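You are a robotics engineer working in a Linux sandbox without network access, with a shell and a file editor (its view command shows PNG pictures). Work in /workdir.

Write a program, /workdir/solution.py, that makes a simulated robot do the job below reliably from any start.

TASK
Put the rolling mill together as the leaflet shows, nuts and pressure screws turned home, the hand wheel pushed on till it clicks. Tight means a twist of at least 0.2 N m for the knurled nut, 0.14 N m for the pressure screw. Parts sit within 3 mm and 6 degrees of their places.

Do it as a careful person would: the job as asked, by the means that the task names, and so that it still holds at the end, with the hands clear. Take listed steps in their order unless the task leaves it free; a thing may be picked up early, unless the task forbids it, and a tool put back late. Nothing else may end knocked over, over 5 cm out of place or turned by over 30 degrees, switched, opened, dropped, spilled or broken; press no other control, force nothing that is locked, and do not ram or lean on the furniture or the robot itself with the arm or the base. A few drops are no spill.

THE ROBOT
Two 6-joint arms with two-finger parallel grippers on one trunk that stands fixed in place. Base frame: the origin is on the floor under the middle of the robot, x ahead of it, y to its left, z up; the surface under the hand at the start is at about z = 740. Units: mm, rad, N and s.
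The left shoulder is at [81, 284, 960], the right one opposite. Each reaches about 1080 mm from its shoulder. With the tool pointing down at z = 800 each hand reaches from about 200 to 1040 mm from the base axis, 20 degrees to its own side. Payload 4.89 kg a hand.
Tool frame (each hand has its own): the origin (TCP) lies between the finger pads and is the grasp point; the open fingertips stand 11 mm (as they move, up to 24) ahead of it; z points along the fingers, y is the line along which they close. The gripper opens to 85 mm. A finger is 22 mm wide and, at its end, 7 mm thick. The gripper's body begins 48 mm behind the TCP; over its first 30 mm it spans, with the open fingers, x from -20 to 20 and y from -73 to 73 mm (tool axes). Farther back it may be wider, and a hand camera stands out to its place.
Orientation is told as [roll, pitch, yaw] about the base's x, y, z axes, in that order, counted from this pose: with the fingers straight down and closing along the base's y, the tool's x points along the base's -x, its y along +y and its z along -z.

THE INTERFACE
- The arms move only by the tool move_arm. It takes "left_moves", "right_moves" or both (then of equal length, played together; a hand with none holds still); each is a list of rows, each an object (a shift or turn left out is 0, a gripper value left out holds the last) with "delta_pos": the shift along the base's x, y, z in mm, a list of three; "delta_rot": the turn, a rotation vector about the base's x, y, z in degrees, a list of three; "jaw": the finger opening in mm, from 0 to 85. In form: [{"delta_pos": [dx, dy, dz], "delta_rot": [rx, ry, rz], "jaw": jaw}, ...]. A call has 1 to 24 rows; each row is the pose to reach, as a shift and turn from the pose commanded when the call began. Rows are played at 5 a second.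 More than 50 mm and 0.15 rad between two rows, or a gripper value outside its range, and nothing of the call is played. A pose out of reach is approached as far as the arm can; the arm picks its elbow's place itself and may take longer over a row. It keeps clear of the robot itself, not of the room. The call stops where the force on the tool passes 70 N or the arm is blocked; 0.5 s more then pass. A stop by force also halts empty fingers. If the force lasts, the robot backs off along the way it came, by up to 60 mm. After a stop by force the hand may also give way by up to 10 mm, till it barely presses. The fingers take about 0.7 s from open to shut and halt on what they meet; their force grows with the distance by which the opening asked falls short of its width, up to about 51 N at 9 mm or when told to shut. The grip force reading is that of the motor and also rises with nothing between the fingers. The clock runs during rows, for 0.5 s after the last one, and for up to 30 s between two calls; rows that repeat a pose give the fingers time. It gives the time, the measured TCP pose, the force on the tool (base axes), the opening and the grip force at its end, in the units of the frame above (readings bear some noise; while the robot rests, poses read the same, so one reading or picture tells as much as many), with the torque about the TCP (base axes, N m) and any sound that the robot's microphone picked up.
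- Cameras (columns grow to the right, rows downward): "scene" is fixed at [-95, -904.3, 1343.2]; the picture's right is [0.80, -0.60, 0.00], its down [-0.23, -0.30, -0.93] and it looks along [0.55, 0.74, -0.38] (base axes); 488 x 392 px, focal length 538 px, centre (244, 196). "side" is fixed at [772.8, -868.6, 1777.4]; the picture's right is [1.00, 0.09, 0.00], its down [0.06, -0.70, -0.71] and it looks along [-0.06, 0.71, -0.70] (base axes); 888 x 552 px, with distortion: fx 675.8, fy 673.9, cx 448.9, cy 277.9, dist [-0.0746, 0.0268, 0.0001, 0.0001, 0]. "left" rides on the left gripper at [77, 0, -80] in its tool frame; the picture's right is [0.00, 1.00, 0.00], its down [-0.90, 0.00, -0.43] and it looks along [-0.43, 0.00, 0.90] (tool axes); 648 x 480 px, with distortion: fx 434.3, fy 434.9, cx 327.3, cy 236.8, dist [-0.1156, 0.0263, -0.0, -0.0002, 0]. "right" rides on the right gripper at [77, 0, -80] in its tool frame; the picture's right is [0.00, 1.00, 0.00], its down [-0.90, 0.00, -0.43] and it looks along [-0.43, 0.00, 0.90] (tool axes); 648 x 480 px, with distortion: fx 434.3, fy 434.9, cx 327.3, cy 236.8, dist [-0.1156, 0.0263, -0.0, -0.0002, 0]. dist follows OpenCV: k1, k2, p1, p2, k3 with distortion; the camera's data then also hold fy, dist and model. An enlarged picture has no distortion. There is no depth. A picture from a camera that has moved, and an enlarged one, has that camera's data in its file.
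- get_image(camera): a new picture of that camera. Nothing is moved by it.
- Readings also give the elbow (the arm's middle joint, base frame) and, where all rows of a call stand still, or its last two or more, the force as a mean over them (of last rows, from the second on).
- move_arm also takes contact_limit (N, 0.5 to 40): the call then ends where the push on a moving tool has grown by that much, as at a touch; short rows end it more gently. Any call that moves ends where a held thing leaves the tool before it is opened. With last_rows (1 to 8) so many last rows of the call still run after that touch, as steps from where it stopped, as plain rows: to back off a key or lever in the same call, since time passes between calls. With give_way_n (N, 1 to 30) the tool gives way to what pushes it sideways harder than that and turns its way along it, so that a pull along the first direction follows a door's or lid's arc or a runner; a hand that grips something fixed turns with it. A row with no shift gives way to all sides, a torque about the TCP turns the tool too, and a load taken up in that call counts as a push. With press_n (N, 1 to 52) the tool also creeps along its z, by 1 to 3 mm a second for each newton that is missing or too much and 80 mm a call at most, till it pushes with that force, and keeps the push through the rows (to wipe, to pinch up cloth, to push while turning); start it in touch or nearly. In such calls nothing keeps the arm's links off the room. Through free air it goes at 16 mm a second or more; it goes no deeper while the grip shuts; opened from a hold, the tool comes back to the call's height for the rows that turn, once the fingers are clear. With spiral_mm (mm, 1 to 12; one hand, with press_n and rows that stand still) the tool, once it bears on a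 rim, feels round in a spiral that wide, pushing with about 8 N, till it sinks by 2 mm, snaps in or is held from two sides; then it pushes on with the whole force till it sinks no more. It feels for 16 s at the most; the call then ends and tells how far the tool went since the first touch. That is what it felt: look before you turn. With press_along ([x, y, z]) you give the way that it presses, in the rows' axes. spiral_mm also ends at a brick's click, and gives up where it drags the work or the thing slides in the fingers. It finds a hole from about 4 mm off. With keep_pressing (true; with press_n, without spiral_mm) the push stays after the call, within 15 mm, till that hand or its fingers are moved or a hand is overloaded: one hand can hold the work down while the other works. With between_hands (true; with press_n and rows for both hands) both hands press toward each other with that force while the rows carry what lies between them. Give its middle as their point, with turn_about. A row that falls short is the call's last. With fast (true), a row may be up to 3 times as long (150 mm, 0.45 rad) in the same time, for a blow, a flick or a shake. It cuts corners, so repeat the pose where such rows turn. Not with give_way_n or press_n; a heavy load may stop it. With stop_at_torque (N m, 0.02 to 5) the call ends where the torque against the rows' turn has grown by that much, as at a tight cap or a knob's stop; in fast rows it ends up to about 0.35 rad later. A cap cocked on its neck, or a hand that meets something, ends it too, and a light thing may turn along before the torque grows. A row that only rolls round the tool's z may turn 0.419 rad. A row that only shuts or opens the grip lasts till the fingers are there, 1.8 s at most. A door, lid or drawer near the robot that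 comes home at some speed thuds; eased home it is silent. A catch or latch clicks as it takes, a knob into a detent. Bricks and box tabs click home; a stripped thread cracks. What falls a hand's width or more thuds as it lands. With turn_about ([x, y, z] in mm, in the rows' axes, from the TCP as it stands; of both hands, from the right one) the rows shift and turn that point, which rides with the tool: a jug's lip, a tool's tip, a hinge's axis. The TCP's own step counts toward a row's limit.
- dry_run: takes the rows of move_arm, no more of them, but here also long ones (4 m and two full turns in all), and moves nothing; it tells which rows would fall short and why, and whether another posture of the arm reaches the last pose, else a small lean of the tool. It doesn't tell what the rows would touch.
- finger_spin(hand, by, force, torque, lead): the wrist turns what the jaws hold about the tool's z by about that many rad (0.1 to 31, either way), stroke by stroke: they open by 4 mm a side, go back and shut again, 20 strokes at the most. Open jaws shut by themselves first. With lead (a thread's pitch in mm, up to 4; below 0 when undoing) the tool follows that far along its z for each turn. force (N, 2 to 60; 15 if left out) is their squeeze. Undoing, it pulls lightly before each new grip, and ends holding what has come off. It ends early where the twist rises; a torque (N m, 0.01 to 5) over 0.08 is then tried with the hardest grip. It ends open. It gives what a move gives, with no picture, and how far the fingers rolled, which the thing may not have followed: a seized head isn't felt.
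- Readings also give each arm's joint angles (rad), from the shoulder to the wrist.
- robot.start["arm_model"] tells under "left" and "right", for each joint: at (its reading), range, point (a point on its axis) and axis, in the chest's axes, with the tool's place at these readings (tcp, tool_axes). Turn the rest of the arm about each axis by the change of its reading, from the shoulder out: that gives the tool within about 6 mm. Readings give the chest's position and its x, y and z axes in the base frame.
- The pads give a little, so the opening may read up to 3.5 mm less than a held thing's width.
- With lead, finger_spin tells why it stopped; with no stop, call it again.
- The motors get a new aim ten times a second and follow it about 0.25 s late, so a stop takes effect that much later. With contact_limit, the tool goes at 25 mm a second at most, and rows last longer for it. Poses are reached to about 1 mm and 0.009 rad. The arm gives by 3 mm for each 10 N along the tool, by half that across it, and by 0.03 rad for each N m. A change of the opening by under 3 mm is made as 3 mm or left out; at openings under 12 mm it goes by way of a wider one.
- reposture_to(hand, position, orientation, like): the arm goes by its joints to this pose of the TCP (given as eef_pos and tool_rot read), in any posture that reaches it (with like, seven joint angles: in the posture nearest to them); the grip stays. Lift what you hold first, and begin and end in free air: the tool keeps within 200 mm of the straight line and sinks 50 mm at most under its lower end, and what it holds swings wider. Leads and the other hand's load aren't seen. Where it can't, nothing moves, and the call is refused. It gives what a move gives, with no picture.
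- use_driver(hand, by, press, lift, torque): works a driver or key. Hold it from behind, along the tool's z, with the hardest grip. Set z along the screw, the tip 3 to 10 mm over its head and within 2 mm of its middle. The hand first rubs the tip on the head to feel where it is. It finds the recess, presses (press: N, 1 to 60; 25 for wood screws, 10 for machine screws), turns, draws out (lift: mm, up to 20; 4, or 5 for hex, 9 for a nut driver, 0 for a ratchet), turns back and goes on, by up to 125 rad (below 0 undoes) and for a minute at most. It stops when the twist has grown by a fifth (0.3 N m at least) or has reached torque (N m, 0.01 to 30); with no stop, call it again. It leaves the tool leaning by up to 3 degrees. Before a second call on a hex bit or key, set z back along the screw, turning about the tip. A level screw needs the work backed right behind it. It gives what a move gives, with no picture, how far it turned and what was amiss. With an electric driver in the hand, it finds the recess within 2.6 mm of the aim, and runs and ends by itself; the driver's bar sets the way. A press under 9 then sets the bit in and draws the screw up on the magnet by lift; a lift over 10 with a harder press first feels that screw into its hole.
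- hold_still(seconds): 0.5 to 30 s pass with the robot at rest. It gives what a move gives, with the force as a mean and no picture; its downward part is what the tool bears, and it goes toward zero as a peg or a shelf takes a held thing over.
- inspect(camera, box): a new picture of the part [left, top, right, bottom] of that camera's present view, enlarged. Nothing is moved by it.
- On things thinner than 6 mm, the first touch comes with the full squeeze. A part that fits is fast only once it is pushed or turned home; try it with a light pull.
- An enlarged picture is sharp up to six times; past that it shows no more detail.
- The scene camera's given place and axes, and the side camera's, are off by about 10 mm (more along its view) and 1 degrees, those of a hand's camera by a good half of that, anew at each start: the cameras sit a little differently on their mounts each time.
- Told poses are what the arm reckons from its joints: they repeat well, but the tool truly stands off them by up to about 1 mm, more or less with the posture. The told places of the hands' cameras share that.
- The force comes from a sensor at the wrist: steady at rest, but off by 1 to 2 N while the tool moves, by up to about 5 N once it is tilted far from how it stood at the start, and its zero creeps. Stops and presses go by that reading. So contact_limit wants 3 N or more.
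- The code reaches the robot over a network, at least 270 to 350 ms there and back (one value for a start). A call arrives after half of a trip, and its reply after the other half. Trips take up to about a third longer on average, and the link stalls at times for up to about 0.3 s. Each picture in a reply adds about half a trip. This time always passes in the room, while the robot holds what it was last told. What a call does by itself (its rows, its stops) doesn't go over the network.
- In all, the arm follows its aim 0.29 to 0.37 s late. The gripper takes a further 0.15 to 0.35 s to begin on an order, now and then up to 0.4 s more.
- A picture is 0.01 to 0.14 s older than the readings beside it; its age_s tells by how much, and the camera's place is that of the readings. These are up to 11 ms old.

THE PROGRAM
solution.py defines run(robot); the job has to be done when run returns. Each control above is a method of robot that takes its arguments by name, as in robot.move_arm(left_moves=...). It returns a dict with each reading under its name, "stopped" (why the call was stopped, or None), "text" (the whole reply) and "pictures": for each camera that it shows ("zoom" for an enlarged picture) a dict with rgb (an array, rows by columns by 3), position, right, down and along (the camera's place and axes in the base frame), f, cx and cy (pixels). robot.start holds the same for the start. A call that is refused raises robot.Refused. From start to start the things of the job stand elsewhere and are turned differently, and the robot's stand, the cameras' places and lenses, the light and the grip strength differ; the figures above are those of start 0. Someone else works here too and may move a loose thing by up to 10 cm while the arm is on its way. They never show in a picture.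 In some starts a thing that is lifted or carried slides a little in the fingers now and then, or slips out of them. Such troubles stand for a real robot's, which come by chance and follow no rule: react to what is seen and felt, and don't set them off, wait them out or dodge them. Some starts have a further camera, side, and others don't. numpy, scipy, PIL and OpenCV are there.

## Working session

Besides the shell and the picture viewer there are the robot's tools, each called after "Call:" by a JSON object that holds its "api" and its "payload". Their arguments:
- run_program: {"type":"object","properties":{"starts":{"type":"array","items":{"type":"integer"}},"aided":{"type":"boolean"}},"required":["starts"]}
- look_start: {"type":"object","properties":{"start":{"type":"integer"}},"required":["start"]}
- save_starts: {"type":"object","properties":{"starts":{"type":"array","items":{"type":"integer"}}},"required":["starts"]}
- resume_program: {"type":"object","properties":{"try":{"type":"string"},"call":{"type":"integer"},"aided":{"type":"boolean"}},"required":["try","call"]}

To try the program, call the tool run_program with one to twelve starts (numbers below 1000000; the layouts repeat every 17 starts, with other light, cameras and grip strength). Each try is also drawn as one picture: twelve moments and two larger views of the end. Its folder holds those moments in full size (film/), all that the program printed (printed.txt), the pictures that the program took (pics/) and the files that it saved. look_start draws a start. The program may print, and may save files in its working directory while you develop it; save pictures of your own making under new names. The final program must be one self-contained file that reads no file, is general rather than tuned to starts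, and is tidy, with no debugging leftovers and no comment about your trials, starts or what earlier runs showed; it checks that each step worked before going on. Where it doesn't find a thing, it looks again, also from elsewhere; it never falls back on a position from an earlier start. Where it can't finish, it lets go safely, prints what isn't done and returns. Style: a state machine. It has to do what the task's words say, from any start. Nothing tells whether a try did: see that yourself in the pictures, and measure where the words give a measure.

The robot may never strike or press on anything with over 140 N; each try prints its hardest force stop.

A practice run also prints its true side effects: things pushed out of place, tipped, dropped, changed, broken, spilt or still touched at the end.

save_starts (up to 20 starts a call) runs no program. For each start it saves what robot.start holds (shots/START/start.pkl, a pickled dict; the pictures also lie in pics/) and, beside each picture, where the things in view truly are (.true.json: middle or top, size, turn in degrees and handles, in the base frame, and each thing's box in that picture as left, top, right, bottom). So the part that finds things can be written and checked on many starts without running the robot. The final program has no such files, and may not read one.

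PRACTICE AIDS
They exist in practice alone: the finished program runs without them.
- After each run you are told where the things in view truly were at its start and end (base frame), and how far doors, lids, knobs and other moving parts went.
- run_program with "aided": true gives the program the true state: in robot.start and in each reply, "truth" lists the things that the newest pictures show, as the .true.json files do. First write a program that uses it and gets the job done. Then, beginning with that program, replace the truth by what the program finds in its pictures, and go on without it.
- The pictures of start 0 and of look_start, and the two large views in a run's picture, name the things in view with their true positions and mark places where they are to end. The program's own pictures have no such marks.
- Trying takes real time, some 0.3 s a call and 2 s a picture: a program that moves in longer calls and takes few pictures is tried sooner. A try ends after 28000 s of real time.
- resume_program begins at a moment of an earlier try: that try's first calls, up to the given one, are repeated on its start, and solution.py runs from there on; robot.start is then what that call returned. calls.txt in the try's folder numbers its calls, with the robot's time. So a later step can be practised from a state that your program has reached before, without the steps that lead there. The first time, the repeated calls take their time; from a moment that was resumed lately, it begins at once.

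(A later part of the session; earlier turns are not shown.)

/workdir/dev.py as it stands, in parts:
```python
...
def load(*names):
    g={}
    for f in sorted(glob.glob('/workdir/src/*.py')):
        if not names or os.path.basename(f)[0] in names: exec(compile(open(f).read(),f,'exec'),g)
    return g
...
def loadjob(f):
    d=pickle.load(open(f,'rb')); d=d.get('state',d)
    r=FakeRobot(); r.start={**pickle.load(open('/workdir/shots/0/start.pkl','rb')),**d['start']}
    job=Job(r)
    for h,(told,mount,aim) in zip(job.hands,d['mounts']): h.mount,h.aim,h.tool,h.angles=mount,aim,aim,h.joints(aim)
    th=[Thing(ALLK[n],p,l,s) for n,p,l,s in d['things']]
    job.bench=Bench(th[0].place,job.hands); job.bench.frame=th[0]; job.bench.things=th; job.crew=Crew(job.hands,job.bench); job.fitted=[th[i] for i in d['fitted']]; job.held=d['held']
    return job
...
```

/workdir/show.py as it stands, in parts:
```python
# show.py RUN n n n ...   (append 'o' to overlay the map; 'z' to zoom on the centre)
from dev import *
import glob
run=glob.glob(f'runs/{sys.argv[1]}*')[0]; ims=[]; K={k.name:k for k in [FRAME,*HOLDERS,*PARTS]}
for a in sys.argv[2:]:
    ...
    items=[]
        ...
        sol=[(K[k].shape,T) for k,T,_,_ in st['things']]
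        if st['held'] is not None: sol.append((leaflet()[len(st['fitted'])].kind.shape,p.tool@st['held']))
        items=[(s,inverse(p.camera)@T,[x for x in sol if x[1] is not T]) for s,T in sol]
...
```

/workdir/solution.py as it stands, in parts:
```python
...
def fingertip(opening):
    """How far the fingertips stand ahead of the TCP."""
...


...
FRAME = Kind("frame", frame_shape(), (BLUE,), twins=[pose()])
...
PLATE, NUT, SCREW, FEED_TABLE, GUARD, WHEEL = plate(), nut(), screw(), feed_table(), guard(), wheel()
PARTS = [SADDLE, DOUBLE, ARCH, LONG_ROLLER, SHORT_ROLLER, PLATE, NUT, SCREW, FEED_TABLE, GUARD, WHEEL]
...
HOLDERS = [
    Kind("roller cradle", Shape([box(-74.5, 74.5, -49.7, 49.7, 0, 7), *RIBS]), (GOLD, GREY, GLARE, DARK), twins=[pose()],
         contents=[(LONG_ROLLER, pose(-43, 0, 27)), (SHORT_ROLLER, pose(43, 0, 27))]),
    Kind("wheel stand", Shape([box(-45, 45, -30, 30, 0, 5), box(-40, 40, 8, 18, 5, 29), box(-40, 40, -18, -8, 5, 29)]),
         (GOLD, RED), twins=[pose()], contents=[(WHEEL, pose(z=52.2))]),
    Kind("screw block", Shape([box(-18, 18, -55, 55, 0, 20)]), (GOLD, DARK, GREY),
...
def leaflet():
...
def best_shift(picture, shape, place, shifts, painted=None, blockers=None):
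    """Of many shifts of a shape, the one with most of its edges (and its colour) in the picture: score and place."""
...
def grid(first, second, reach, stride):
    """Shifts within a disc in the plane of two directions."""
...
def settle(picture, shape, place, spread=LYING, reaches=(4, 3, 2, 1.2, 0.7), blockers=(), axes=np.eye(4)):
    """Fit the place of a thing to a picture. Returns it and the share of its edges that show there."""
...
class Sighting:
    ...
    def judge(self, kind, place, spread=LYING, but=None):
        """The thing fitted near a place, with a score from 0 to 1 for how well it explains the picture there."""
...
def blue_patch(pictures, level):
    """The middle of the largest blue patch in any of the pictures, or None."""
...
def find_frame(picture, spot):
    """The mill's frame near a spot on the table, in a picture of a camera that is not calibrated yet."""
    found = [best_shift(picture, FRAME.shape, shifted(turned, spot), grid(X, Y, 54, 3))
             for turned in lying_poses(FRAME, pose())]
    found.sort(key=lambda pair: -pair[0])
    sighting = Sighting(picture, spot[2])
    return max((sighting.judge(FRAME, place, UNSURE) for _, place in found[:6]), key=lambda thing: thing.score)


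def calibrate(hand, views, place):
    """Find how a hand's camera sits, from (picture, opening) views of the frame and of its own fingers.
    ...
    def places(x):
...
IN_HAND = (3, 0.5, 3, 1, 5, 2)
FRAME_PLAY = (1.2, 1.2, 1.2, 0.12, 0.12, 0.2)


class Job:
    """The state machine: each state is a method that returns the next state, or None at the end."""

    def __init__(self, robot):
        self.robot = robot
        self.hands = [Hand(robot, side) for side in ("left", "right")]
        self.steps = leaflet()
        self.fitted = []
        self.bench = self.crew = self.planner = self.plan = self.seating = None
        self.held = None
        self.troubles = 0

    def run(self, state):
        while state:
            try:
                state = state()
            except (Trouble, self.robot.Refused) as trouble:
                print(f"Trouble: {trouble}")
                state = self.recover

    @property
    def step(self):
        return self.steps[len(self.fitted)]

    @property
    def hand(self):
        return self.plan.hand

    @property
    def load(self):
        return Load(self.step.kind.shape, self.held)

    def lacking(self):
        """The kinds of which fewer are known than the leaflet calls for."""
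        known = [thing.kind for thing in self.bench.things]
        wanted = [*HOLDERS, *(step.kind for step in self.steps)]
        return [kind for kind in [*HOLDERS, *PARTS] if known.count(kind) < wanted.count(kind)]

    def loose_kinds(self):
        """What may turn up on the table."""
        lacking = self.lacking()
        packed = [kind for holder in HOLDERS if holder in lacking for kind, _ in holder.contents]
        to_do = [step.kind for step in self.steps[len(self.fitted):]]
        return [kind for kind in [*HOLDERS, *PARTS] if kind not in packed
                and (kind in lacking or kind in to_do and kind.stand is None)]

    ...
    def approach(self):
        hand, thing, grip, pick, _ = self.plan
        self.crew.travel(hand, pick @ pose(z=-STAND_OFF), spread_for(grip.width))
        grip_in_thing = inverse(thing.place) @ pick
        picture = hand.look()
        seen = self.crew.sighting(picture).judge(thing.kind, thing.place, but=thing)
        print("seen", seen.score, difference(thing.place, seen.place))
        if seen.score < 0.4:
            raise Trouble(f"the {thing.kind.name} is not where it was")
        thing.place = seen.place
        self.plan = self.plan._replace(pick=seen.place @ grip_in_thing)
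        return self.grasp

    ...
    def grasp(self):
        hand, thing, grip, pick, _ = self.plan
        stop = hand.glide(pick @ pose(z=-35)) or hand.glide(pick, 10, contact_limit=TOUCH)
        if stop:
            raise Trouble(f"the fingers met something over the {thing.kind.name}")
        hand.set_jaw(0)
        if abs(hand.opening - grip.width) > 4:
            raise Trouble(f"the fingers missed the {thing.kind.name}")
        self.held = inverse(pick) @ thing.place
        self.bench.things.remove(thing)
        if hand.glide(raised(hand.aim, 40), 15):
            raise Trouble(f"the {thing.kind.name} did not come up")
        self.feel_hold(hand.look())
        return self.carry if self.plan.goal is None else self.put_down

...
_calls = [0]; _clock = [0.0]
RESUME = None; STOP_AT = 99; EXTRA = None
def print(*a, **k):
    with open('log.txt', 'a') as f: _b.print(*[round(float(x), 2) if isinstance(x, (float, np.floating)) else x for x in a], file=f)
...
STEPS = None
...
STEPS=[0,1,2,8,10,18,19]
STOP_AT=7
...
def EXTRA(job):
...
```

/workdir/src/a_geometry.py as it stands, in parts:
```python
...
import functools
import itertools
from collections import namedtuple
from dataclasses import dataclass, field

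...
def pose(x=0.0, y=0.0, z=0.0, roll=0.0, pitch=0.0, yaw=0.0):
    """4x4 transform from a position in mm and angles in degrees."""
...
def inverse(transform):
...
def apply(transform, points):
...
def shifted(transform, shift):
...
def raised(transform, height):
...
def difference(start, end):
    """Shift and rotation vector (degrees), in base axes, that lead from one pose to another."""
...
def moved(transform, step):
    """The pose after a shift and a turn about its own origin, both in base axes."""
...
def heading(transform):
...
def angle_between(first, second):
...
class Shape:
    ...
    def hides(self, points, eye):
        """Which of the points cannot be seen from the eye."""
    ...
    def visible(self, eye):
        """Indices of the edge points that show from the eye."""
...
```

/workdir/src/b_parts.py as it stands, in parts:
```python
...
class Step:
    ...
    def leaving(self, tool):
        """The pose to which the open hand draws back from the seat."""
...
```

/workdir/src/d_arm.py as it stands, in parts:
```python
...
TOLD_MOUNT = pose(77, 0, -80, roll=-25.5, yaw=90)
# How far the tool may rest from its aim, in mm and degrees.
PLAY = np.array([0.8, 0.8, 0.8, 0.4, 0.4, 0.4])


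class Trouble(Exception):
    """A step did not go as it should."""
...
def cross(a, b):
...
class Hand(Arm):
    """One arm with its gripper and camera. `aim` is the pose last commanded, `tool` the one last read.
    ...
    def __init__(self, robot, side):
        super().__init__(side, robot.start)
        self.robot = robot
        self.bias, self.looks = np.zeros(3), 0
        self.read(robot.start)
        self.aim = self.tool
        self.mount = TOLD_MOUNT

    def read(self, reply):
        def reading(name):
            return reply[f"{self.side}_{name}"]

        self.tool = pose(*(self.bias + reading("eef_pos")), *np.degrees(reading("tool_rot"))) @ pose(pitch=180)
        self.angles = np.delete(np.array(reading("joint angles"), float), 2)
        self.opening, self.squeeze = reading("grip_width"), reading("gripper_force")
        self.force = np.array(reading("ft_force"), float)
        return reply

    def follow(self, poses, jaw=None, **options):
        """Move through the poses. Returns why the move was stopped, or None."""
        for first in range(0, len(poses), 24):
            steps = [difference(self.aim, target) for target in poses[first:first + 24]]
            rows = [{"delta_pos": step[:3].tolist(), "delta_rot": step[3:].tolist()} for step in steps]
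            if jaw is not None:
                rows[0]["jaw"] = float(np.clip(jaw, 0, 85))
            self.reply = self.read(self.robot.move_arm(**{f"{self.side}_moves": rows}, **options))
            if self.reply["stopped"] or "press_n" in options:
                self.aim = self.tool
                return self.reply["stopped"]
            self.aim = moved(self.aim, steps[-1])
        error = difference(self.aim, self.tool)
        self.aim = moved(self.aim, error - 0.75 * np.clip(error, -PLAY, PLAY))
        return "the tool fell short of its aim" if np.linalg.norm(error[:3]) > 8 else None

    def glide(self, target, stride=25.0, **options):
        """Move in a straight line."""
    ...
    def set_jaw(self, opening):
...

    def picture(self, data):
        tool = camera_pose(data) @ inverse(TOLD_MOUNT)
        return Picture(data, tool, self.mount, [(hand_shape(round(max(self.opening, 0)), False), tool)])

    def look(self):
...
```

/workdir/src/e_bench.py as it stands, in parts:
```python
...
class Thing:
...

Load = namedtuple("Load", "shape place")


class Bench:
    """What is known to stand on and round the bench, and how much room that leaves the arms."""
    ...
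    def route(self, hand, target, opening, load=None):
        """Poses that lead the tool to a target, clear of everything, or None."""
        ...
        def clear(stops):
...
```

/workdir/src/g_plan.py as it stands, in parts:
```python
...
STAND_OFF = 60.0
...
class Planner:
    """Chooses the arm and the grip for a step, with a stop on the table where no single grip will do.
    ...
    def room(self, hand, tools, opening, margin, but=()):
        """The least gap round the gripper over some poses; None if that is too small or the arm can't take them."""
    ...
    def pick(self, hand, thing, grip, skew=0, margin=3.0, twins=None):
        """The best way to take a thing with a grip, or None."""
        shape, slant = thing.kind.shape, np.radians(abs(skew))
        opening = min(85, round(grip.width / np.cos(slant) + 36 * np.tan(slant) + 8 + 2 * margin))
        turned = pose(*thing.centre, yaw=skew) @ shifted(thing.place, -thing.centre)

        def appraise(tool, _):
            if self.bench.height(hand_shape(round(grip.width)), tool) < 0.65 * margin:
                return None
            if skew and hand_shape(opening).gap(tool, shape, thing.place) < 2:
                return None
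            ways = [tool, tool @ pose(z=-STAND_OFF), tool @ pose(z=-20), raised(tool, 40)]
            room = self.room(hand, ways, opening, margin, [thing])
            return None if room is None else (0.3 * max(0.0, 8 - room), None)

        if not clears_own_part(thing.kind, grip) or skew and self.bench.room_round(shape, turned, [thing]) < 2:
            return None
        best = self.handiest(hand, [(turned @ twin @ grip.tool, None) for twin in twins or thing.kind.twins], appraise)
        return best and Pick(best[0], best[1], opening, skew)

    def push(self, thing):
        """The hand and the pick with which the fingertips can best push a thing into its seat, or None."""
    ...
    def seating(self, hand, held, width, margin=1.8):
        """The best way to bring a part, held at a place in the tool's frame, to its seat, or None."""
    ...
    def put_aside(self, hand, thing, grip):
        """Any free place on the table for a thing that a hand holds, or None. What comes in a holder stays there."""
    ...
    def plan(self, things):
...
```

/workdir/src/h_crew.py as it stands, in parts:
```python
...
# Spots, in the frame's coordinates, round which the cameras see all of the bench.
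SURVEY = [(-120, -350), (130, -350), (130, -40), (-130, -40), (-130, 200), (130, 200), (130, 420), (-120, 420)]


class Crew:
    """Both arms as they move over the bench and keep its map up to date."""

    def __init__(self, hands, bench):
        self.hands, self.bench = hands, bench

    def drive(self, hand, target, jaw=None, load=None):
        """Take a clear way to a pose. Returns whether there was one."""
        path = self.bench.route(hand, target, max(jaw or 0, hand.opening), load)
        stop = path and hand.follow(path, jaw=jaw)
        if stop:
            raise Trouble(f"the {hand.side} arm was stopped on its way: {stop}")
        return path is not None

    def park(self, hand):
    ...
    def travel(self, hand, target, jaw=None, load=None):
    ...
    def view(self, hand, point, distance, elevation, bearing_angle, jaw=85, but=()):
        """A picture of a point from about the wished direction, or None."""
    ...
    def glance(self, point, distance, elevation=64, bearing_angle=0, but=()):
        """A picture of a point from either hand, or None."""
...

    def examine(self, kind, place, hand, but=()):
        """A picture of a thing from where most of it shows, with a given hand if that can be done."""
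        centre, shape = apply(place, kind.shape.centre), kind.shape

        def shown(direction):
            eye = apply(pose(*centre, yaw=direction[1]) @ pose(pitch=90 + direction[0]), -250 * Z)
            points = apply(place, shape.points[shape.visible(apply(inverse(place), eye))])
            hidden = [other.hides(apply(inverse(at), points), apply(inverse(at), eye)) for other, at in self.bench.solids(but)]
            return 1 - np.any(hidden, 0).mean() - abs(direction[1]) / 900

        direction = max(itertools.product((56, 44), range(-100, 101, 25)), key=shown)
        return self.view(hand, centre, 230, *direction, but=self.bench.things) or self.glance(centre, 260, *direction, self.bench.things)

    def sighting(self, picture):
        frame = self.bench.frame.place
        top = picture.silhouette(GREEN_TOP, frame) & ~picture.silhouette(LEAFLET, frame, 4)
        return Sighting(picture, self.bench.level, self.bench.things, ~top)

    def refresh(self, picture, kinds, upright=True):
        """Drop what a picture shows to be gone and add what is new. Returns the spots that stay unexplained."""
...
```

```bash
cd /workdir && cp -r src src_v1 && python3 - <<'EOF'
def sub(f,a,b):
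    s=open(f).read(); assert s.count(a)==1,(f,a,s.count(a)); open(f,'w').write(s.replace(a,b))
D='src/d_arm.py'
sub(D,'''        self.force = np.array(reading("ft_force"), float)
        return reply
''','''        self.clicked = any(line.startswith("heard") and ("snap" in line or "click" in line)
                           for line in reply.get("text", "").splitlines())
        return reply
''')
sub(D,'''            self.reply = self.read(self.robot.move_arm(**{f"{self.side}_moves": rows}, **options))
            if self.reply["stopped"] or "press_n" in options:
                self.aim = self.tool
                return self.reply["stopped"]
''','''            stop = self.read(self.robot.move_arm(**{f"{self.side}_moves": rows}, **options))["stopped"]
            if stop or "press_n" in options:
                self.aim = self.tool
                return stop
''')
sub(D,'''    def picture(self, data):
''','''    def press(self, way, forces, **options):
        """Push with one force after the other till something clicks, then ease off. Returns whether it clicked."""
        for force in forces:
            self.follow([self.aim] * 8, press_n=force, press_along=way.tolist(), **options)
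            clicked = self.clicked
            if clicked:
                break
        self.glide(shifted(self.aim, -GIVE * force * way), 5)
        return clicked

    def spin(self, angle, thread):
        """Turn a part along its thread, stroke by stroke. Returns whether the twist rose to the thread's torque."""
        reply = self.read(self.robot.finger_spin(hand=self.side, by=angle, force=20, torque=thread.torque,
                                                 lead=float(np.copysign(thread.lead, angle))))
        self.aim = self.tool
        return "rose to the torque" in reply["text"]

    def picture(self, data):
''')
sub(D,'''PLAY = np.array([0.8, 0.8, 0.8, 0.4, 0.4, 0.4])
''','''PLAY = np.array([0.8, 0.8, 0.8, 0.4, 0.4, 0.4])
# How far the arm gives under a push, in mm for each newton.
GIVE = 0.36
''')
H='src/h_crew.py'
sub(H,'''        path = self.bench.route(hand, target, max(jaw or 0, hand.opening), load)
        stop = path and hand.follow(path, jaw=jaw)
        if stop:
            raise Trouble(f"the {hand.side} arm was stopped on its way: {stop}")
        return path is not None
''','''        cramped = jaw is not None and jaw > hand.opening + 3 and self.bench.room(hand, hand.angles, jaw) < 8
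        path = self.bench.route(hand, target, hand.opening if cramped else max(jaw or 0, hand.opening), load)
        if path is None:
            return False
        stop = hand.follow(path, jaw=None if cramped else jaw)
        if stop:
            raise Trouble(f"the {hand.side} arm was stopped on its way: {stop}")
        if cramped:
            hand.set_jaw(jaw)
        return True
''')
s=open(H).read(); i=s.index("    def examine"); j=s.index("    def sighting")
s=s[:i]+'''    def examine(self, kind, place, hand):
        """Pictures of a thing, first from where most of it shows, with a given hand if that can be done."""
        centre, shape, solids = apply(place, kind.shape.centre), kind.shape, self.bench.solids()

        def shown(direction):
            eye = apply(pose(*centre, yaw=direction[1]) @ pose(pitch=90 + direction[0]), -250 * Z)
            points = apply(place, shape.points[shape.visible(apply(inverse(place), eye))])
            hidden = [other.hides(apply(inverse(at), points), apply(inverse(at), eye)) for other, at in solids]
            return 1 - np.any(hidden, 0).mean() - abs(direction[1]) / 900

        directions = sorted(itertools.product((56, 44), range(-100, 101, 25)), key=shown, reverse=True)
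        while directions:
            best = directions[0]
            directions = [direction for direction in directions if abs(direction[1] - best[1]) > 40]
            picture = (self.view(hand, centre, 230, *best, but=self.bench.things)
                       or self.glance(centre, 260, *best, self.bench.things))
            if picture:
                yield picture

    def frame_in(self, picture, part):
        """The frame's place as one picture shows it, which is free of the arm's own small errors there."""
        frame = self.bench.frame
        blockers = [*self.bench.solids([frame]), part]
        place, support = settle(picture, FRAME.shape, frame.place, FRAME_PLAY, (2.5, 1.5, 1, 0.7), blockers)
        return place if support > 0.3 else frame.place

    def find_in_seat(self, step, hand):
        """How far short of its seat a part that is not on the map stands, or None where it is not seen there."""
        kind, best = step.kind, (0.0, None)
        spread = np.r_[0.4 + 3 * np.abs(step.way), 1, 1, 8 if step.thread else 1]
        for picture in itertools.islice(self.examine(kind, self.bench.frame.place @ step.seat, hand), 3):
            frame = self.frame_in(picture, (kind.shape, self.bench.frame.place @ step.seat))
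            sighting, seat, way = self.sighting(picture), frame @ step.seat, frame[:3, :3] @ step.way
            for back in np.arange(0, step.rim + 1, 4):
                for yaw in (0, 12, 24) if kind is SCREW else (0,):
                    seen = sighting.judge(kind, shifted(seat, -back * way) @ pose(yaw=yaw), spread)
                    best = max(best, (seen.score, difference(seen.place, seat)[:3] @ way), key=lambda pair: pair[0])
                if best[0] > 0.65 and abs(best[1]) < HOME:
                    break
            note("seat", *best)
            if best[0] > 0.45 and abs(best[1]) < HOME:
                break
        return best[1] if best[0] > 0.36 else None

'''+s[j:]
s=s.replace('''

class Crew:''','''FRAME_PLAY = (1.2, 1.2, 1.2, 0.12, 0.12, 0.2)
# A part that is seen so near to its seat, in mm, is home.
HOME = 2.2


class Hold:
    """A part in the fingers, as the hand's camera sees it. `place` is in the tool's frame."""

    SLIDE = (3, 0.5, 3, 1, 5, 2)

    def __init__(self, hand, shape, places):
        """Begin with a part that is gripped but still rests, near one of some places."""
        self.hand, self.shape, self.width = hand, shape, hand.opening
        picture = hand.look()
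        place, support = max((settle(picture, shape, place) for place in places), key=lambda pair: pair[1])
        self.place = inverse(picture.tool) @ (place if support > 0.35 else places[0])
        self.misfit = inverse(self.place) @ self.fit(picture, self.place)[0]
        note("held", support, difference(places[0], place), difference(self.place, self.place @ self.misfit))

    @property
    def lasts(self):
        return abs(self.hand.opening - self.width) < 4

    def fit(self, picture, place):
        found, support = settle(picture, self.shape, picture.tool @ place, self.SLIDE, (3, 2, 1.2, 0.7, 0.5),
                                axes=picture.tool)
        return inverse(picture.tool) @ found, support

    def follow(self, picture):
        """Note how the part has slid. Returns how much, in mm or degrees."""
        expected = self.place @ self.misfit
        seen, support = self.fit(picture, expected)
        shifts = grid(picture.tool[:3, 0], picture.tool[:3, 2], 14, 1)
        pad = fingertip(self.width) - 8
        swung = [picture.tool @ pose(z=pad, pitch=angle) @ pose(z=-pad) @ expected for angle in range(-24, 25, 6)]
        rough = sorted((best_shift(picture, self.shape, place, shifts, blockers=()) for place in swung),
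                       key=lambda pair: -pair[0])
        for _, place in rough[:3]:
            other, other_support = self.fit(picture, inverse(picture.tool) @ place)
            if other_support > support + 0.06:
                seen, support = other, other_support
        change = difference(expected, seen)
        slide = max(np.linalg.norm(change[:3]), 0.6 * np.linalg.norm(change[3:]))
        note("hold", support, change)
        if support < 0.35 or slide < 0.7:
            return 0.0
        self.place = seen @ inverse(self.misfit)
        return slide


class Crew:''')
open(H,'w').write(s)
EOF
cat > src/z_job.py <<'EOF'


# ---------------------------------------------------------------- the job

TABLE_HEIGHT = 740.0
# The push, in newtons, that ends a careful move.
TOUCH = 5.0
# How often a state may come round for one part.
PATIENCE = 9


class Job:
    """The state machine: each state is a method that returns the next state, or None at the end.

    locate_frame > calibrate_cameras > survey, then for each step of the leaflet
    choose > approach > grasp > carry > align > insert > (screw_home) > release > verify, and at last review > finish.
    A part that can't be fitted as it lies goes from grasp to put_down and back to choose.
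    verify calls for push_home or regrip where a part is not home yet. Any Trouble leads to recover.
    """

    def __init__(self, robot):
        self.robot = robot
        self.hands = [Hand(robot, side) for side in ("left", "right")]
        self.hand = self.hands[1]
        self.steps = leaflet()
        self.done = {}
        self.visits = Counter()
        self.bench = self.crew = self.step = self.planner = self.plan = self.hold = self.seating = None
        # The step's part is in the mill or right before it; that part on the map; it has clicked or come tight.
        self.at_mill, self.fitting, self.fast = False, None, False

    def run(self, state):
        while state:
            state = self.advance(state)

    def advance(self, state):
        self.visits[state] += 1
        if self.visits[state] > PATIENCE:
            return self.give_up
        try:
            return state()
        except (Trouble, self.robot.Refused) as trouble:
            print(f"Setback: {trouble}")
            return self.recover

    @property
    def name(self):
        return self.step.kind.name

    @property
    def way(self):
        return self.bench.frame.place[:3, :3] @ self.step.way

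    def at_hand(self):
        """The loose parts that would do for the step."""
        return [thing for thing in self.bench.things if thing.loose and thing.kind is self.step.kind]

    def lacking(self):
        """The kinds of which fewer are known than the job has."""
        known = [thing.kind for thing in self.bench.things]
        wanted = [*HOLDERS, *(step.kind for step in self.steps)]
        return [kind for kind in [*HOLDERS, *PARTS] if known.count(kind) < wanted.count(kind)]

    def loose_kinds(self):
        """What may turn up on the table."""
        lacking = self.lacking()
        packed = [kind for holder in HOLDERS if holder in lacking for kind, _ in holder.contents]
        to_do = [step.kind for step in self.steps if step not in self.done]
        return [kind for kind in [*HOLDERS, *PARTS]
                if kind not in packed and (kind in lacking or kind in to_do and kind.stand is None)]

    def forget(self, thing):
        if thing in self.bench.things:
            self.bench.things.remove(thing)

    # -- getting to know the bench

    def spot_frame(self):
        """Roughly where the frame stands, as the hands see it while they turn on the spot."""
        homes = [hand.aim for hand in self.hands]
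        for yaw in (0, 60, -60):
            for hand, home in zip(self.hands, homes) if yaw else ():
                hand.glide(moved(home, (0, 0, 0, 0, 0, yaw)))
            spot = blue_patch([hand.look() for hand in self.hands], TABLE_HEIGHT)
            if spot is not None:
                return spot
        raise Trouble("the frame is not in sight")

    def locate_frame(self):
        spot = self.spot_frame()
        self.bench = Bench(pose(*spot), self.hands)
        self.crew = Crew(self.hands, self.bench)
        for bearing_angle in (30, 0, 60):
            picture = self.crew.view(self.hands[1], spot + 60 * Z, 450, 64, bearing_angle, but=[self.bench.frame])
            seen = picture and blue_patch([picture], TABLE_HEIGHT)
            if seen is not None:
                spot = seen
                frame = find_frame(picture, spot)
                note("frame", frame.place[:3, 3], heading(frame.place), frame.score)
                self.bench.frame.place = pose(*frame.place[:2, 3], TABLE_HEIGHT, yaw=heading(frame.place))
                if frame.score > 0.3:
                    return self.calibrate_cameras
        raise Trouble("the frame can't be made out")

    def calibrate_cameras(self):
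        frame, swing = self.bench.frame, 9 * self.visits[self.recover]
        for hand in self.hands[::-1]:
            views = []
            for jaw, elevation, bearing_angle in ((85, 50, 0), (55, 62, 65), (28, 78, 0), (45, 62, -65)):
                picture = self.crew.view(hand, frame.centre - 25 * Z, 330, elevation, bearing_angle + swing, jaw, [frame])
                if picture:
                    views.append((picture, hand.opening))
            if len(views) < 3:
                raise Trouble(f"the {hand.side} camera has too few views of the frame")
            mount, place, frame_fit, finger_fit = calibrate(hand, views, frame.place)
            note("calibrated", hand.side, place[:3, 3], heading(place), frame_fit, finger_fit)
            if frame_fit < 0.45:
                raise Trouble(f"the {hand.side} camera's views of the frame don't agree")
            hand.mount, frame.place = mount, place
        return self.survey

    def look_over(self, spot, elevation=64, bearing_angle=0, upright=True):
        picture = self.crew.glance(np.r_[spot[:2], self.bench.level + 10], 340, elevation, bearing_angle)
        return self.crew.refresh(picture, self.loose_kinds(), upright) if picture else []

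    def survey(self):
        odd = [spot for point in apply(self.bench.frame.place, SURVEY) for spot in self.look_over(point)]
        note("lacking", [kind.name for kind in self.lacking()], np.round(odd).tolist())
        for spot, bearing_angle in itertools.product(odd[:6], (35, -35)):
            if self.lacking():
                self.look_over(spot, 70, bearing_angle)
        return self.next_step

    # -- one part after the other

    def next_step(self):
        self.step = next((step for step in self.steps if step not in self.done), None)
        self.plan, self.at_mill, self.fitting, self.fast = None, False, None, False
        self.visits = Counter({self.review: self.visits[self.review]})
        return self.choose if self.step else self.review

    def choose(self):
        things = [self.fitting] if self.fitting else self.at_hand()
        if not things:
            return self.search
        self.planner = Planner(self.bench, self.step, 2.0 * max(0, self.visits[self.recover] - 1))
        self.plan = self.planner.plan(things)
        if self.plan is None:
            raise Trouble(f"no way is found to take the {self.name}")
        self.hand = self.plan.hand
        return self.approach

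    def approach(self):
        """Stand off from the part and see where it lies now."""
        hand, thing, _, pick, _ = self.plan
        self.crew.travel(hand, pick.tool @ pose(z=-STAND_OFF), pick.opening)
        seen = self.crew.sighting(hand.look()).judge(thing.kind, thing.place, but=thing)
        tool = seen.place @ inverse(thing.place) @ pick.tool
        note("seen", seen.score, difference(pick.tool, tool))
        if seen.score < 0.35:
            raise Trouble(f"the {thing.kind.name} is not where it was")
        thing.place = seen.place
        self.plan = self.plan._replace(pick=pick._replace(tool=tool))
        return self.grasp if np.linalg.norm(difference(pick.tool, tool)) < 7 else self.choose

    def grasp(self):
        hand, thing, grip, pick, goal = self.plan
        if hand.glide(pick.tool, 10, contact_limit=TOUCH):
            raise Trouble(f"the fingers met something over the {thing.kind.name}")
        hand.set_jaw(0)
        if not grip.width - 4.5 < hand.opening < max(grip.width + 4, pick.opening - 10):
            raise Trouble(f"the fingers missed the {thing.kind.name}")
        yaws = np.linspace(pick.skew, 0, abs(pick.skew) // 7 + 1)
        self.hold = Hold(hand, thing.kind.shape, [turned_flat(thing, yaw) for yaw in yaws])
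        thing.place = hand.tool @ self.hold.place
        self.forget(thing)
        self.at_mill, self.fitting = False, None
        if hand.glide(raised(hand.aim, 40), 15):
            raise Trouble(f"the {thing.kind.name} did not come up")
        return self.carry if goal is None else self.put_down

    def put_down(self):
        hand, thing, grip, _, goal = self.plan
        self.crew.travel(hand, raised(goal @ inverse(self.hold.place), 40), load=self.hold)
        self.hold.follow(hand.look())
        hand.glide(raised(goal @ inverse(self.hold.place), 25), 10, contact_limit=TOUCH)
        hand.glide(raised(goal @ inverse(self.hold.place), -3), 5, contact_limit=TOUCH)
        if not self.hold.lasts or (hand.tool @ self.hold.place)[2, 3] > goal[2, 3] + 6:
            raise Trouble(f"the {thing.kind.name} did not reach the table")
        hand.set_jaw(max(grip.width, self.hold.width) + 14)
        self.hold, thing.place = None, goal
        self.bench.things.append(thing)
        hand.glide(hand.aim @ pose(z=-STAND_OFF))
        return self.choose

    def carry(self):
        self.seating = self.planner.seating(self.hand, self.hold.place, self.plan.grip.width, 0.7)
        if self.seating is None:
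            raise Trouble(f"the {self.name} can't be fitted as it is held")
        self.crew.travel(self.hand, shifted(self.seating.tool, -(self.step.entry + 10) * self.way), load=self.hold)
        self.at_mill = True
        return self.align

    def line_up(self, back, tolerance):
        """Bring the part on the line to its seat, as the camera sees both. Returns False if it has slid too far."""
        for _ in range(3):
            picture = self.hand.look()
            if self.hold.follow(picture) > 2.5:
                return False
            part = picture.tool @ self.hold.place
            frame = self.crew.frame_in(picture, (self.hold.shape, part))
            seat = pose(*apply(frame, self.step.seat[:3, 3]), yaw=heading(frame)) @ self.seating.turn
            self.seating = self.seating._replace(tool=seat @ inverse(self.hold.place))
            error = difference(part, shifted(seat, -back * self.way))
            note("error", error)
            if np.linalg.norm(np.cross(error[:3], self.way)) < tolerance and np.linalg.norm(error[3:]) < 1:
                break
            self.draw_near(back)
        return True

    def draw_near(self, back):
        if self.hand.glide(shifted(self.seating.tool, -back * self.way), 10, contact_limit=TOUCH):
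            raise Trouble(f"the {self.name} was stopped before its seat")

    def align(self):
        if not self.line_up(self.step.entry + 10, 1.5):
            return self.withdraw
        self.draw_near(self.step.rim + 5)
        return self.insert if self.line_up(self.step.rim + 5, 0.6) else self.withdraw

    def short_of_seat(self):
        return difference(self.hand.tool, self.seating.tool)[:3] @ self.way

    def slide_in(self):
        """Move the part along its way till it meets something. Returns whether it has found its guide."""
        self.hand.glide(shifted(self.seating.tool, (-self.seating.drop or 2) * self.way), 5, contact_limit=TOUCH + 2)
        note("short", self.short_of_seat())
        if not self.hold.lasts:
            raise Trouble(f"the {self.name} left the fingers")
        return self.short_of_seat() < self.step.guided

    def insert(self):
        if not self.slide_in():
            self.hand.press(self.way, [12], spiral_mm=4)
            self.seating = self.seating._replace(tool=shifted(self.hand.aim, self.short_of_seat() * self.way))
            if not self.slide_in():
                raise Trouble(f"the {self.name} does not go in")
        self.fast = self.step.clicks and self.hand.clicked
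        part = self.hold.place
        centred = angle_between(part[:3, 2], -Z) < 3 and np.linalg.norm(part[:2, 3]) < 1.5
        return self.screw_home if self.step.thread and centred else self.release

    def screw_home(self):
        self.hold = None
        self.fast = any(self.hand.spin(31, self.step.thread) for _ in range(5))
        note("short", self.short_of_seat())
        if self.fast and self.short_of_seat() > 3:
            self.fast = False
            self.hand.spin(-7, self.step.thread)
        return self.release

    def release(self):
        self.hand.set_jaw(self.plan.grip.width + 8)
        self.hold = None
        if self.hand.glide(self.step.leaving(self.hand.aim)):
            raise Trouble(f"the hand was stopped as it left the {self.name}")
        return self.verify

    def verify(self):
        """See how the part sits, and choose what is still to be done to it."""
        self.forget(self.fitting)
        short = self.crew.find_in_seat(self.step, self.hand)
        if short is None:
            self.at_mill, self.fitting, self.fast = False, None, False
            raise Trouble(f"the {self.name} is not in its seat")
        home = short < HOME and (self.fast or not (self.step.thread or self.step.clicks))
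        place = shifted(self.bench.frame.place @ self.step.seat, -(0 if home else short) * self.way)
        self.fitting = Thing(self.step.kind, place, loose=False)
        self.bench.things.append(self.fitting)
        if home:
            self.done[self.step] = self.fitting
            return self.next_step
        if self.step.thread:
            return self.regrip
        return self.push_home if self.visits[self.push_home] < 3 and self.planner.push(self.fitting) else self.choose

    def regrip(self):
        """Take a threaded part that stands on its thread from straight above."""
        turning = self.planner.turning()
        if turning is None:
            raise Trouble(f"no hand can turn the {self.name}")
        self.hand, grip, self.seating = turning
        self.plan = self.plan._replace(hand=self.hand, grip=grip)
        short = difference(self.fitting.place, self.bench.frame.place @ self.step.seat)[:3] @ self.way
        self.crew.travel(self.hand, raised(self.seating.tool, short + 25), grip.width + 8)
        frame = self.crew.frame_in(self.hand.look(), (self.step.kind.shape, self.fitting.place))
        error = apply(frame, self.step.seat[:3, 3]) - apply(self.bench.frame.place, self.step.seat[:3, 3])
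        self.seating = self.seating._replace(tool=shifted(self.seating.tool, error))
        self.draw_near(short)
        return self.screw_home

    def push_home(self):
        """Push the part into its seat with the fingertips."""
        self.hand, push = self.planner.push(self.fitting)
        self.crew.travel(self.hand, push.tool @ pose(z=-30), 13)
        if self.hand.glide(push.tool, 10, contact_limit=TOUCH):
            raise Trouble(f"the fingers met something before the {self.name}")
        self.hand.glide(shifted(push.tool, 12 * self.way), 4, contact_limit=TOUCH)
        self.fast |= self.hand.press(self.way, (20, 35, 44, 52) if self.step.clicks else (15,))
        self.hand.glide(push.tool, 10)
        self.hand.glide(push.tool @ pose(z=-30))
        return self.verify

    # -- when something goes wrong

    def recover(self):
        if self.hold and self.hold.lasts:
            return self.withdraw if self.at_mill else self.put_back
        self.let_go()
        if self.step is None:
            return self.finish if self.done else self.locate_frame
        if self.at_mill:
            return self.verify
        if self.plan:
            self.forget(self.plan.thing)
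        return self.search

    def let_go(self):
        """Open fingers that pinch something, and lift any hand that is close to things."""
        self.hold = None
        for hand in self.hands:
            if hand.opening > 3 and hand.squeeze > 15:
                hand.set_jaw(hand.opening + 10)
            if self.bench and self.bench.room(hand, hand.angles, max(hand.opening, 0)) < 25:
                hand.glide(raised(hand.aim, 60), 10, contact_limit=2 * TOUCH)

    def withdraw(self):
        """Back the part out, to set it in anew or, where that keeps failing, to take it anew."""
        if self.hand.glide(shifted(self.hand.aim, min(0, self.short_of_seat() - self.step.entry - 10) * self.way), 10):
            raise Trouble(f"the {self.name} did not come out")
        self.at_mill = False
        return self.carry if self.visits[self.withdraw] % 3 else self.put_back

    def put_back(self):
        hand, thing, grip, *_ = self.plan
        goal = self.planner.put_aside(hand, thing, grip) if self.visits[self.put_back] % 2 else None
        self.plan = self.plan._replace(goal=thing.place if goal is None else goal)
        return self.put_down

    def search(self):
        """Look for what is lost: first where it was and under the hand, then all over the bench, from three sides."""
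        leads = [self.plan.thing.centre, self.hand.tool[:3, 3]] if self.plan else []
        self.plan = None
        for elevation, bearing_angle in ((64, 0), (54, 60), (54, -60)):
            for spot in [*leads, *apply(self.bench.frame.place, SURVEY)]:
                odd = self.look_over(spot, elevation, bearing_angle, upright=False)
                note("lacking", [kind.name for kind in self.lacking()], np.round(odd).tolist())
                if not self.lacking():
                    return self.choose
            if self.at_hand():
                return self.choose
        raise Trouble(f"no {self.name} is in sight")

    # -- the end

    def review(self):
        """Look once more at the last parts, which nothing holds down."""
        for step in self.steps[-4:-1]:
            self.forget(self.done[step])
            short = self.crew.find_in_seat(step, self.hand)
            if short is None or short > HOME:
                del self.done[step]
                self.next_step()
                self.planner, self.at_mill = Planner(self.bench, step), True
                return self.verify
            self.bench.things.append(self.done[step])
        return self.finish

    def give_up(self):
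        """Set down what is held, as safely as that can still be done."""
        self.visits.clear()
        if self.hold and self.hold.lasts:
            with contextlib.suppress(Trouble, self.robot.Refused):
                if self.at_mill:
                    self.withdraw()
                self.put_back()()
        with contextlib.suppress(self.robot.Refused):
            if self.hold and self.hold.lasts:
                height = self.bench.height(self.hold.shape, self.hand.tool @ self.hold.place)
                self.hand.glide(raised(self.hand.aim, -height - 3), 5, contact_limit=TOUCH)
            self.let_go()
        return self.finish

    def finish(self):
        for hand in self.hands if self.crew else ():
            with contextlib.suppress(Trouble, self.robot.Refused):
                self.crew.park(hand)
        left = [step.kind.name for step in self.steps if step not in self.done]
        print("Not done: " + ", ".join(left) if left else "The rolling mill is put together.")
        return None


def run(robot):
    job = Job(robot)
    job.run(job.locate_frame)
EOF
python3 - <<'EOF'
def sub(f,a,b):
    s=open(f).read(); assert s.count(a)==1,(f,a,s.count(a)); open(f,'w').write(s.replace(a,b))
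import os; os.chdir('/workdir')
sub('src/a_geometry.py','from collections import namedtuple','from collections import Counter, namedtuple')
sub('src/h_crew.py','SURVEY = [(-120, -350), (130, -350), (130, -40), (-130, -40), (-130, 200), (130, 200), (130, 420), (-120, 420)]',
'''SURVEY = [(-120, 420, 0), (130, 420, 0), (130, 200, 0), (-130, 200, 0),
          (-130, -40, 0), (130, -40, 0), (130, -350, 0), (-120, -350, 0)]''')
sub('src/e_bench.py','''Load = namedtuple("Load", "shape place")
''','''def turned_flat(thing, yaw):
    """A thing's place after a turn about the upright through its middle."""
    return pose(*thing.centre, yaw=yaw) @ shifted(thing.place, -thing.centre)
''')
sub('src/g_plan.py','turned = pose(*thing.centre, yaw=skew) @ shifted(thing.place, -thing.centre)','turned = turned_flat(thing, skew)')
EOF
cat > build.py <<'EOF'
import glob,sys,pickle,base64,zlib,re
s=''.join(open(f).read() for f in sorted(glob.glob('/workdir/src/*.py')))
if 'final' in sys.argv: s=re.sub(r'(?m)^ *note\(.*\n','',s)
else: s+=open('/workdir/devhook.py').read()
for a in sys.argv[1:]:
    if a.endswith('.py'): s+='\n'+open(a).read()
    elif a.endswith('.pkl'):
        s+='\nRESUME = '+repr(base64.b64encode(zlib.compress(open(a,'rb').read())).decode())+'\n'; print('resume at call',pickle.load(open(a,'rb'))['calls'])
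    elif '=' in a: s+='\n'+a+'\n'
open('/workdir/solution.py','w').write(s)
compile(s,'solution.py','exec'); print(len(s.splitlines()),'lines')
EOF
cat > devhook.py <<'EOF'


# ---- development only
import pickle as _pk, time as _time, builtins as _b, base64 as _b64, zlib as _zl, traceback as _tb
np.set_printoptions(precision=2, suppress=True, linewidth=200)
_count = itertools.count()
_calls = [0]; _clock = [0.0]
RESUME = None; STOP_AT = 99; EXTRA = None; STEPS = None; HOOK = None
def note(*a, **k):
    with open('log.txt', 'a') as f: _b.print(*[round(float(x), 2) if isinstance(x, (float, np.floating)) else x for x in a], file=f)
def print(*a):
    note('!!', *a); _b.print(*[str(x)[:110] for x in a])
_picture = Hand.picture
def _saving(self, data):
    n = next(_count)
    d = dict(data, rgb=cv2.imencode('.png', np.asarray(data['rgb']))[1], side=self.side, told=TOLD_MOUNT, mount=self.mount, opening=self.opening,
             state=_dump(_job[0]) if _job and _job[0].bench else None)
    _pk.dump(d, open(f'p{n:03d}.pkl', 'wb'))
    note(f'  [p{n:03d} {self.side}]')
    return _picture(self, data)
Hand.picture = _saving
_job = []
class _Robot:
    def __init__(self, robot): self._r = robot; self.start = robot.start; self.Refused = robot.Refused
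    def __getattr__(self, name):
        def call(**k):
            _calls[0] += 1
            try: r = getattr(self._r, name)(**k)
            except self.Refused as e: note(f'  #{_calls[0]} {name} REFUSED {e}'); raise
            if name not in ('get_image', 'inspect', 'dry_run'):
                side = k.get('hand') or ('left' if 'left_moves' in k else 'right'); rows = k.get(side + '_moves', ())
                o = ' '.join(f'{a[:7]}={np.round(b, 2)}' for a, b in k.items() if 'moves' not in a and a != 'hand')
                jaw = [round(x['jaw']) for x in rows if 'jaw' in x]; _clock[0] = r.get('clock', 0)
                snd = [l for l in r['text'].splitlines() if any(w in l.lower() for w in ('sound', 'heard', 'click', 'thud', 'crack'))]
                note(f"  #{_calls[0]} t={_clock[0]:.0f} {name[:4]} {side[0]}{len(rows)} {jaw or ''}{o} -> {np.array(r[side+'_eef_pos'])} F{np.array(r[side+'_ft_force'])} w{r[side+'_grip_width']} g{r[side+'_gripper_force']}",
                      ('STOP ' + r['stopped'][:90]) if r['stopped'] else '', *snd)
                if name != 'move_arm' or 'spiral_mm' in k: note('     TEXT', ' | '.join(l for l in r['text'].splitlines() if not l.startswith(('left', 'right', 'chest', 'clock'))), 'torque', r[side + '_wrist_torque'])
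            return r
        return call
_KINDS = {k.name: k for k in [FRAME, *HOLDERS, *PARTS]}
def _dump(job):
    th = job.bench.things; L = _LEAF[0]
    return dict(things=[(t.kind.name, t.place, t.loose, t.score) for t in th], done=[(L.index(s), th.index(t)) for s, t in job.done.items() if t in th], calls=_calls[0],
                held=job.hold and job.plan and (job.plan.thing.kind.name, job.hold.place), step=job.step and L.index(job.step),
                mounts=[((h.bias, h.looks), h.mount, h.aim) for h in job.hands], start=_START[0])
_START = [None]; _LEAF = [None]
_advance = Job.advance
def _logged(self, state):
    if state.__name__ == 'next_step':
        _pk.dump(_dump(self), open(f'state{len(self.done):02d}_{_calls[0]}.pkl', 'wb'))
        if len(self.done) >= STOP_AT: return None
    else: note(f'== {state.__name__} step {len(self.done)} {self.name if self.step else ""} cpu {_time.process_time():.0f}')
    if HOOK: HOOK(self, state)
    new = _advance(self, state)
    if new and new.__name__ == 'approach':
        p = self.plan; note('plan', p.hand.side, p.thing.kind.name, p.thing.centre, 'tilt', angle_between(p.pick.tool[:3, 2], -Z), 'skew', p.pick.skew, 'w', p.grip.width, 'goal', None if p.goal is None else p.goal[:3, 3])
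    return new
Job.advance = _logged
_real_run = run
_init = Job.__init__
def _init2(self, robot):
    _init(self, robot); _job.append(self); _LEAF[0] = self.steps
    if STEPS: self.steps = [self.steps[i] for i in STEPS] + [s for i, s in enumerate(self.steps) if i not in STEPS]
Job.__init__ = _init2
def run(robot):
    try: _dev_run(_Robot(robot))
    except Exception: note(_tb.format_exc()); raise
def _dev_run(robot):
    if RESUME is None:
        s = robot.start; _START[0] = {'arm_model': s['arm_model'], 'chest position': s['chest position']}
        return _real_run(robot)
    d = _pk.loads(_zl.decompress(_b64.b64decode(RESUME))); _START[0] = d['start']; _calls[0] = d['calls']
    now = robot._r.hold_still(seconds=0.5); _calls[0] += 1
    robot.start = {**now, **d['start']}
    job = Job(robot)
    for h, (told, mount, aim) in zip(job.hands, d['mounts']): (h.bias, h.looks), h.mount, h.aim = told, mount, aim; h.read(now)
    things = [Thing(_KINDS[n], p, l, s) for n, p, l, s in d['things']]
    job.bench = Bench(things[0].place, job.hands); job.bench.frame = things[0]; job.bench.things = things
    job.crew = Crew(job.hands, job.bench); job.done = {_LEAF[0][s]: things[i] for s, i in d['done']}
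    if EXTRA: return EXTRA(job)
    job.run(job.next_step)
EOF
python3 - <<'EOF'
s=open('/workdir/dev.py').read()
s=s.replace("    g={}\n","    g={'note':print}\n")
s=s.replace("job.fitted=[th[i] for i in d['fitted']]; job.held=d['held']","job.done={job.steps[s]:th[i] for s,i in d['done']}; job.held=d['held']; job.step=None if d['step'] is None else job.steps[d['step']]")
open('/workdir/dev.py','w').write(s)
s=open('/workdir/show.py').read()
s=s.replace("if st['held'] is not None: sol.append((leaflet()[len(st['fitted'])].kind.shape,p.tool@st['held']))","if st['held']: sol.append((K[st['held'][0]].shape,p.tool@st['held'][1]))")
open('/workdir/show.py','w').write(s)
EOF
python3 build.py; python3 -m pyflakes solution.py 2>&1 | head; grep -h "set_jaw\|\[0.0\]" runs/015*/log.txt | head -3; df -h /workdir | tail -1; du -sh runs; python3 - <<'EOF'
import pickle
s=pickle.load(open('/workdir/shots/0/start.pkl','rb')); print(s.keys())
EOF
```

```text
2153 lines
python3.13: No module named pyflakes
  #190 t=373 move_a l1 [0.0] -> [477.2 432.3 765.3] F[ 0.4 -0.6  0.5] w24.1 
  #207 t=401 move_a l1 [0.0] -> [698.1 369.8 765.4] F[-0.3 -0.5  0.5] w24.1 
  #224 t=429 move_a l1 [0.0] -> [485.8 207.7 766.8] F[ 0.8 -0.7  0.3] w25.7 
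/dev/vda        252G  2.4G   79G   3% /
876M	runs
dict_keys(['stopped', 'text', 'clock', 'left_eef_pos', 'left_tool_rot', 'left_ft_force', 'left_wrist_torque', 'left_grip_width', 'left_gripper_force', 'left_joint angles', 'left_elbow', 'right_eef_pos', 'right_tool_rot', 'right_ft_force', 'right_wrist_torque', 'right_grip_width', 'right_gripper_force', 'right_joint angles', 'right_elbow', 'chest position', 'chest axes', 'pictures', 'arm_model'])
```

```bash
cd /workdir && python3 - <<'EOF'
def sub(f,a,b):
    s=open(f).read(); assert s.count(a)==1,(f,a,s.count(a)); open(f,'w').write(s.replace(a,b))
D='src/d_arm.py'; J='src/z_job.py'
sub(D,'''        self.clicked = any(line.startswith("heard") and ("snap" in line or "click" in line)
                           for line in reply.get("text", "").splitlines())
''','''        self.clicked |= bool(re.search(r"heard:.*(snap|click)", reply["text"]))
''')
sub(D,'''        self.bias, self.looks = np.zeros(3), 0
''','''        self.bias, self.looks, self.clicked = np.zeros(3), 0, False
''')
sub(D,'''        """Push with one force after the other till something clicks, then ease off. Returns whether it clicked."""
        for force in forces:
            self.follow([self.aim] * 8, press_n=force, press_along=way.tolist(), **options)
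            clicked = self.clicked
            if clicked:
                break
        self.glide(shifted(self.aim, -GIVE * force * way), 5)
        return clicked
''','''        """Push with one force after the other till something has clicked, then ease off."""
        for force in forces:
            self.follow([self.aim] * 8, press_n=force, press_along=way.tolist(), **options)
            if self.clicked:
                break
        self.glide(shifted(self.aim, -GIVE * force * way), 5)
''')
sub('src/a_geometry.py','import itertools\n','import itertools\nimport re\n')
sub(J,'''        # The step's part is in the mill or right before it; that part on the map; it has clicked or come tight.
        self.at_mill, self.fitting, self.fast = False, None, False
''','''        # The step's part is in the mill or right before it; that part on the map; its thread has come tight.
        self.at_mill, self.fitting, self.tight = False, None, False
''')
sub(J,'''    def at_hand(self):''','''    @property
    def fastened(self):
        if self.step.clicks:
            return any(hand.clicked for hand in self.hands)
        return self.tight or not self.step.thread

    def at_hand(self):''')
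sub(J,"self.plan, self.at_mill, self.fitting, self.fast = None, False, None, False","self.plan, self.at_mill, self.fitting, self.tight = None, False, None, False")
sub(J,'''    def insert(self):
''','''    def insert(self):
        for hand in self.hands:
            hand.clicked = False
''')
sub(J,"        self.fast = self.step.clicks and self.hand.clicked\n","")
sub(J,'''        self.fast = any(self.hand.spin(31, self.step.thread) for _ in range(5))
        note("short", self.short_of_seat())
        if self.fast and self.short_of_seat() > 3:
            self.fast = False
''','''        self.tight = any(self.hand.spin(31, self.step.thread) for _ in range(5))
        note("short", self.short_of_seat())
        if self.tight and self.short_of_seat() > 3:
            self.tight = False
''')
sub(J,"self.at_mill, self.fitting, self.fast = False, None, False\n            raise","self.at_mill, self.fitting, self.tight = False, None, False\n            raise")
sub(J,"home = short < HOME and (self.fast or not (self.step.thread or self.step.clicks))","home = short < HOME and self.fastened")
sub(J,"self.fast |= self.hand.press(","self.hand.press(")
EOF
grep -n "self.fast\b" src/*.py; python3 build.py
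```

```text
2158 lines
```

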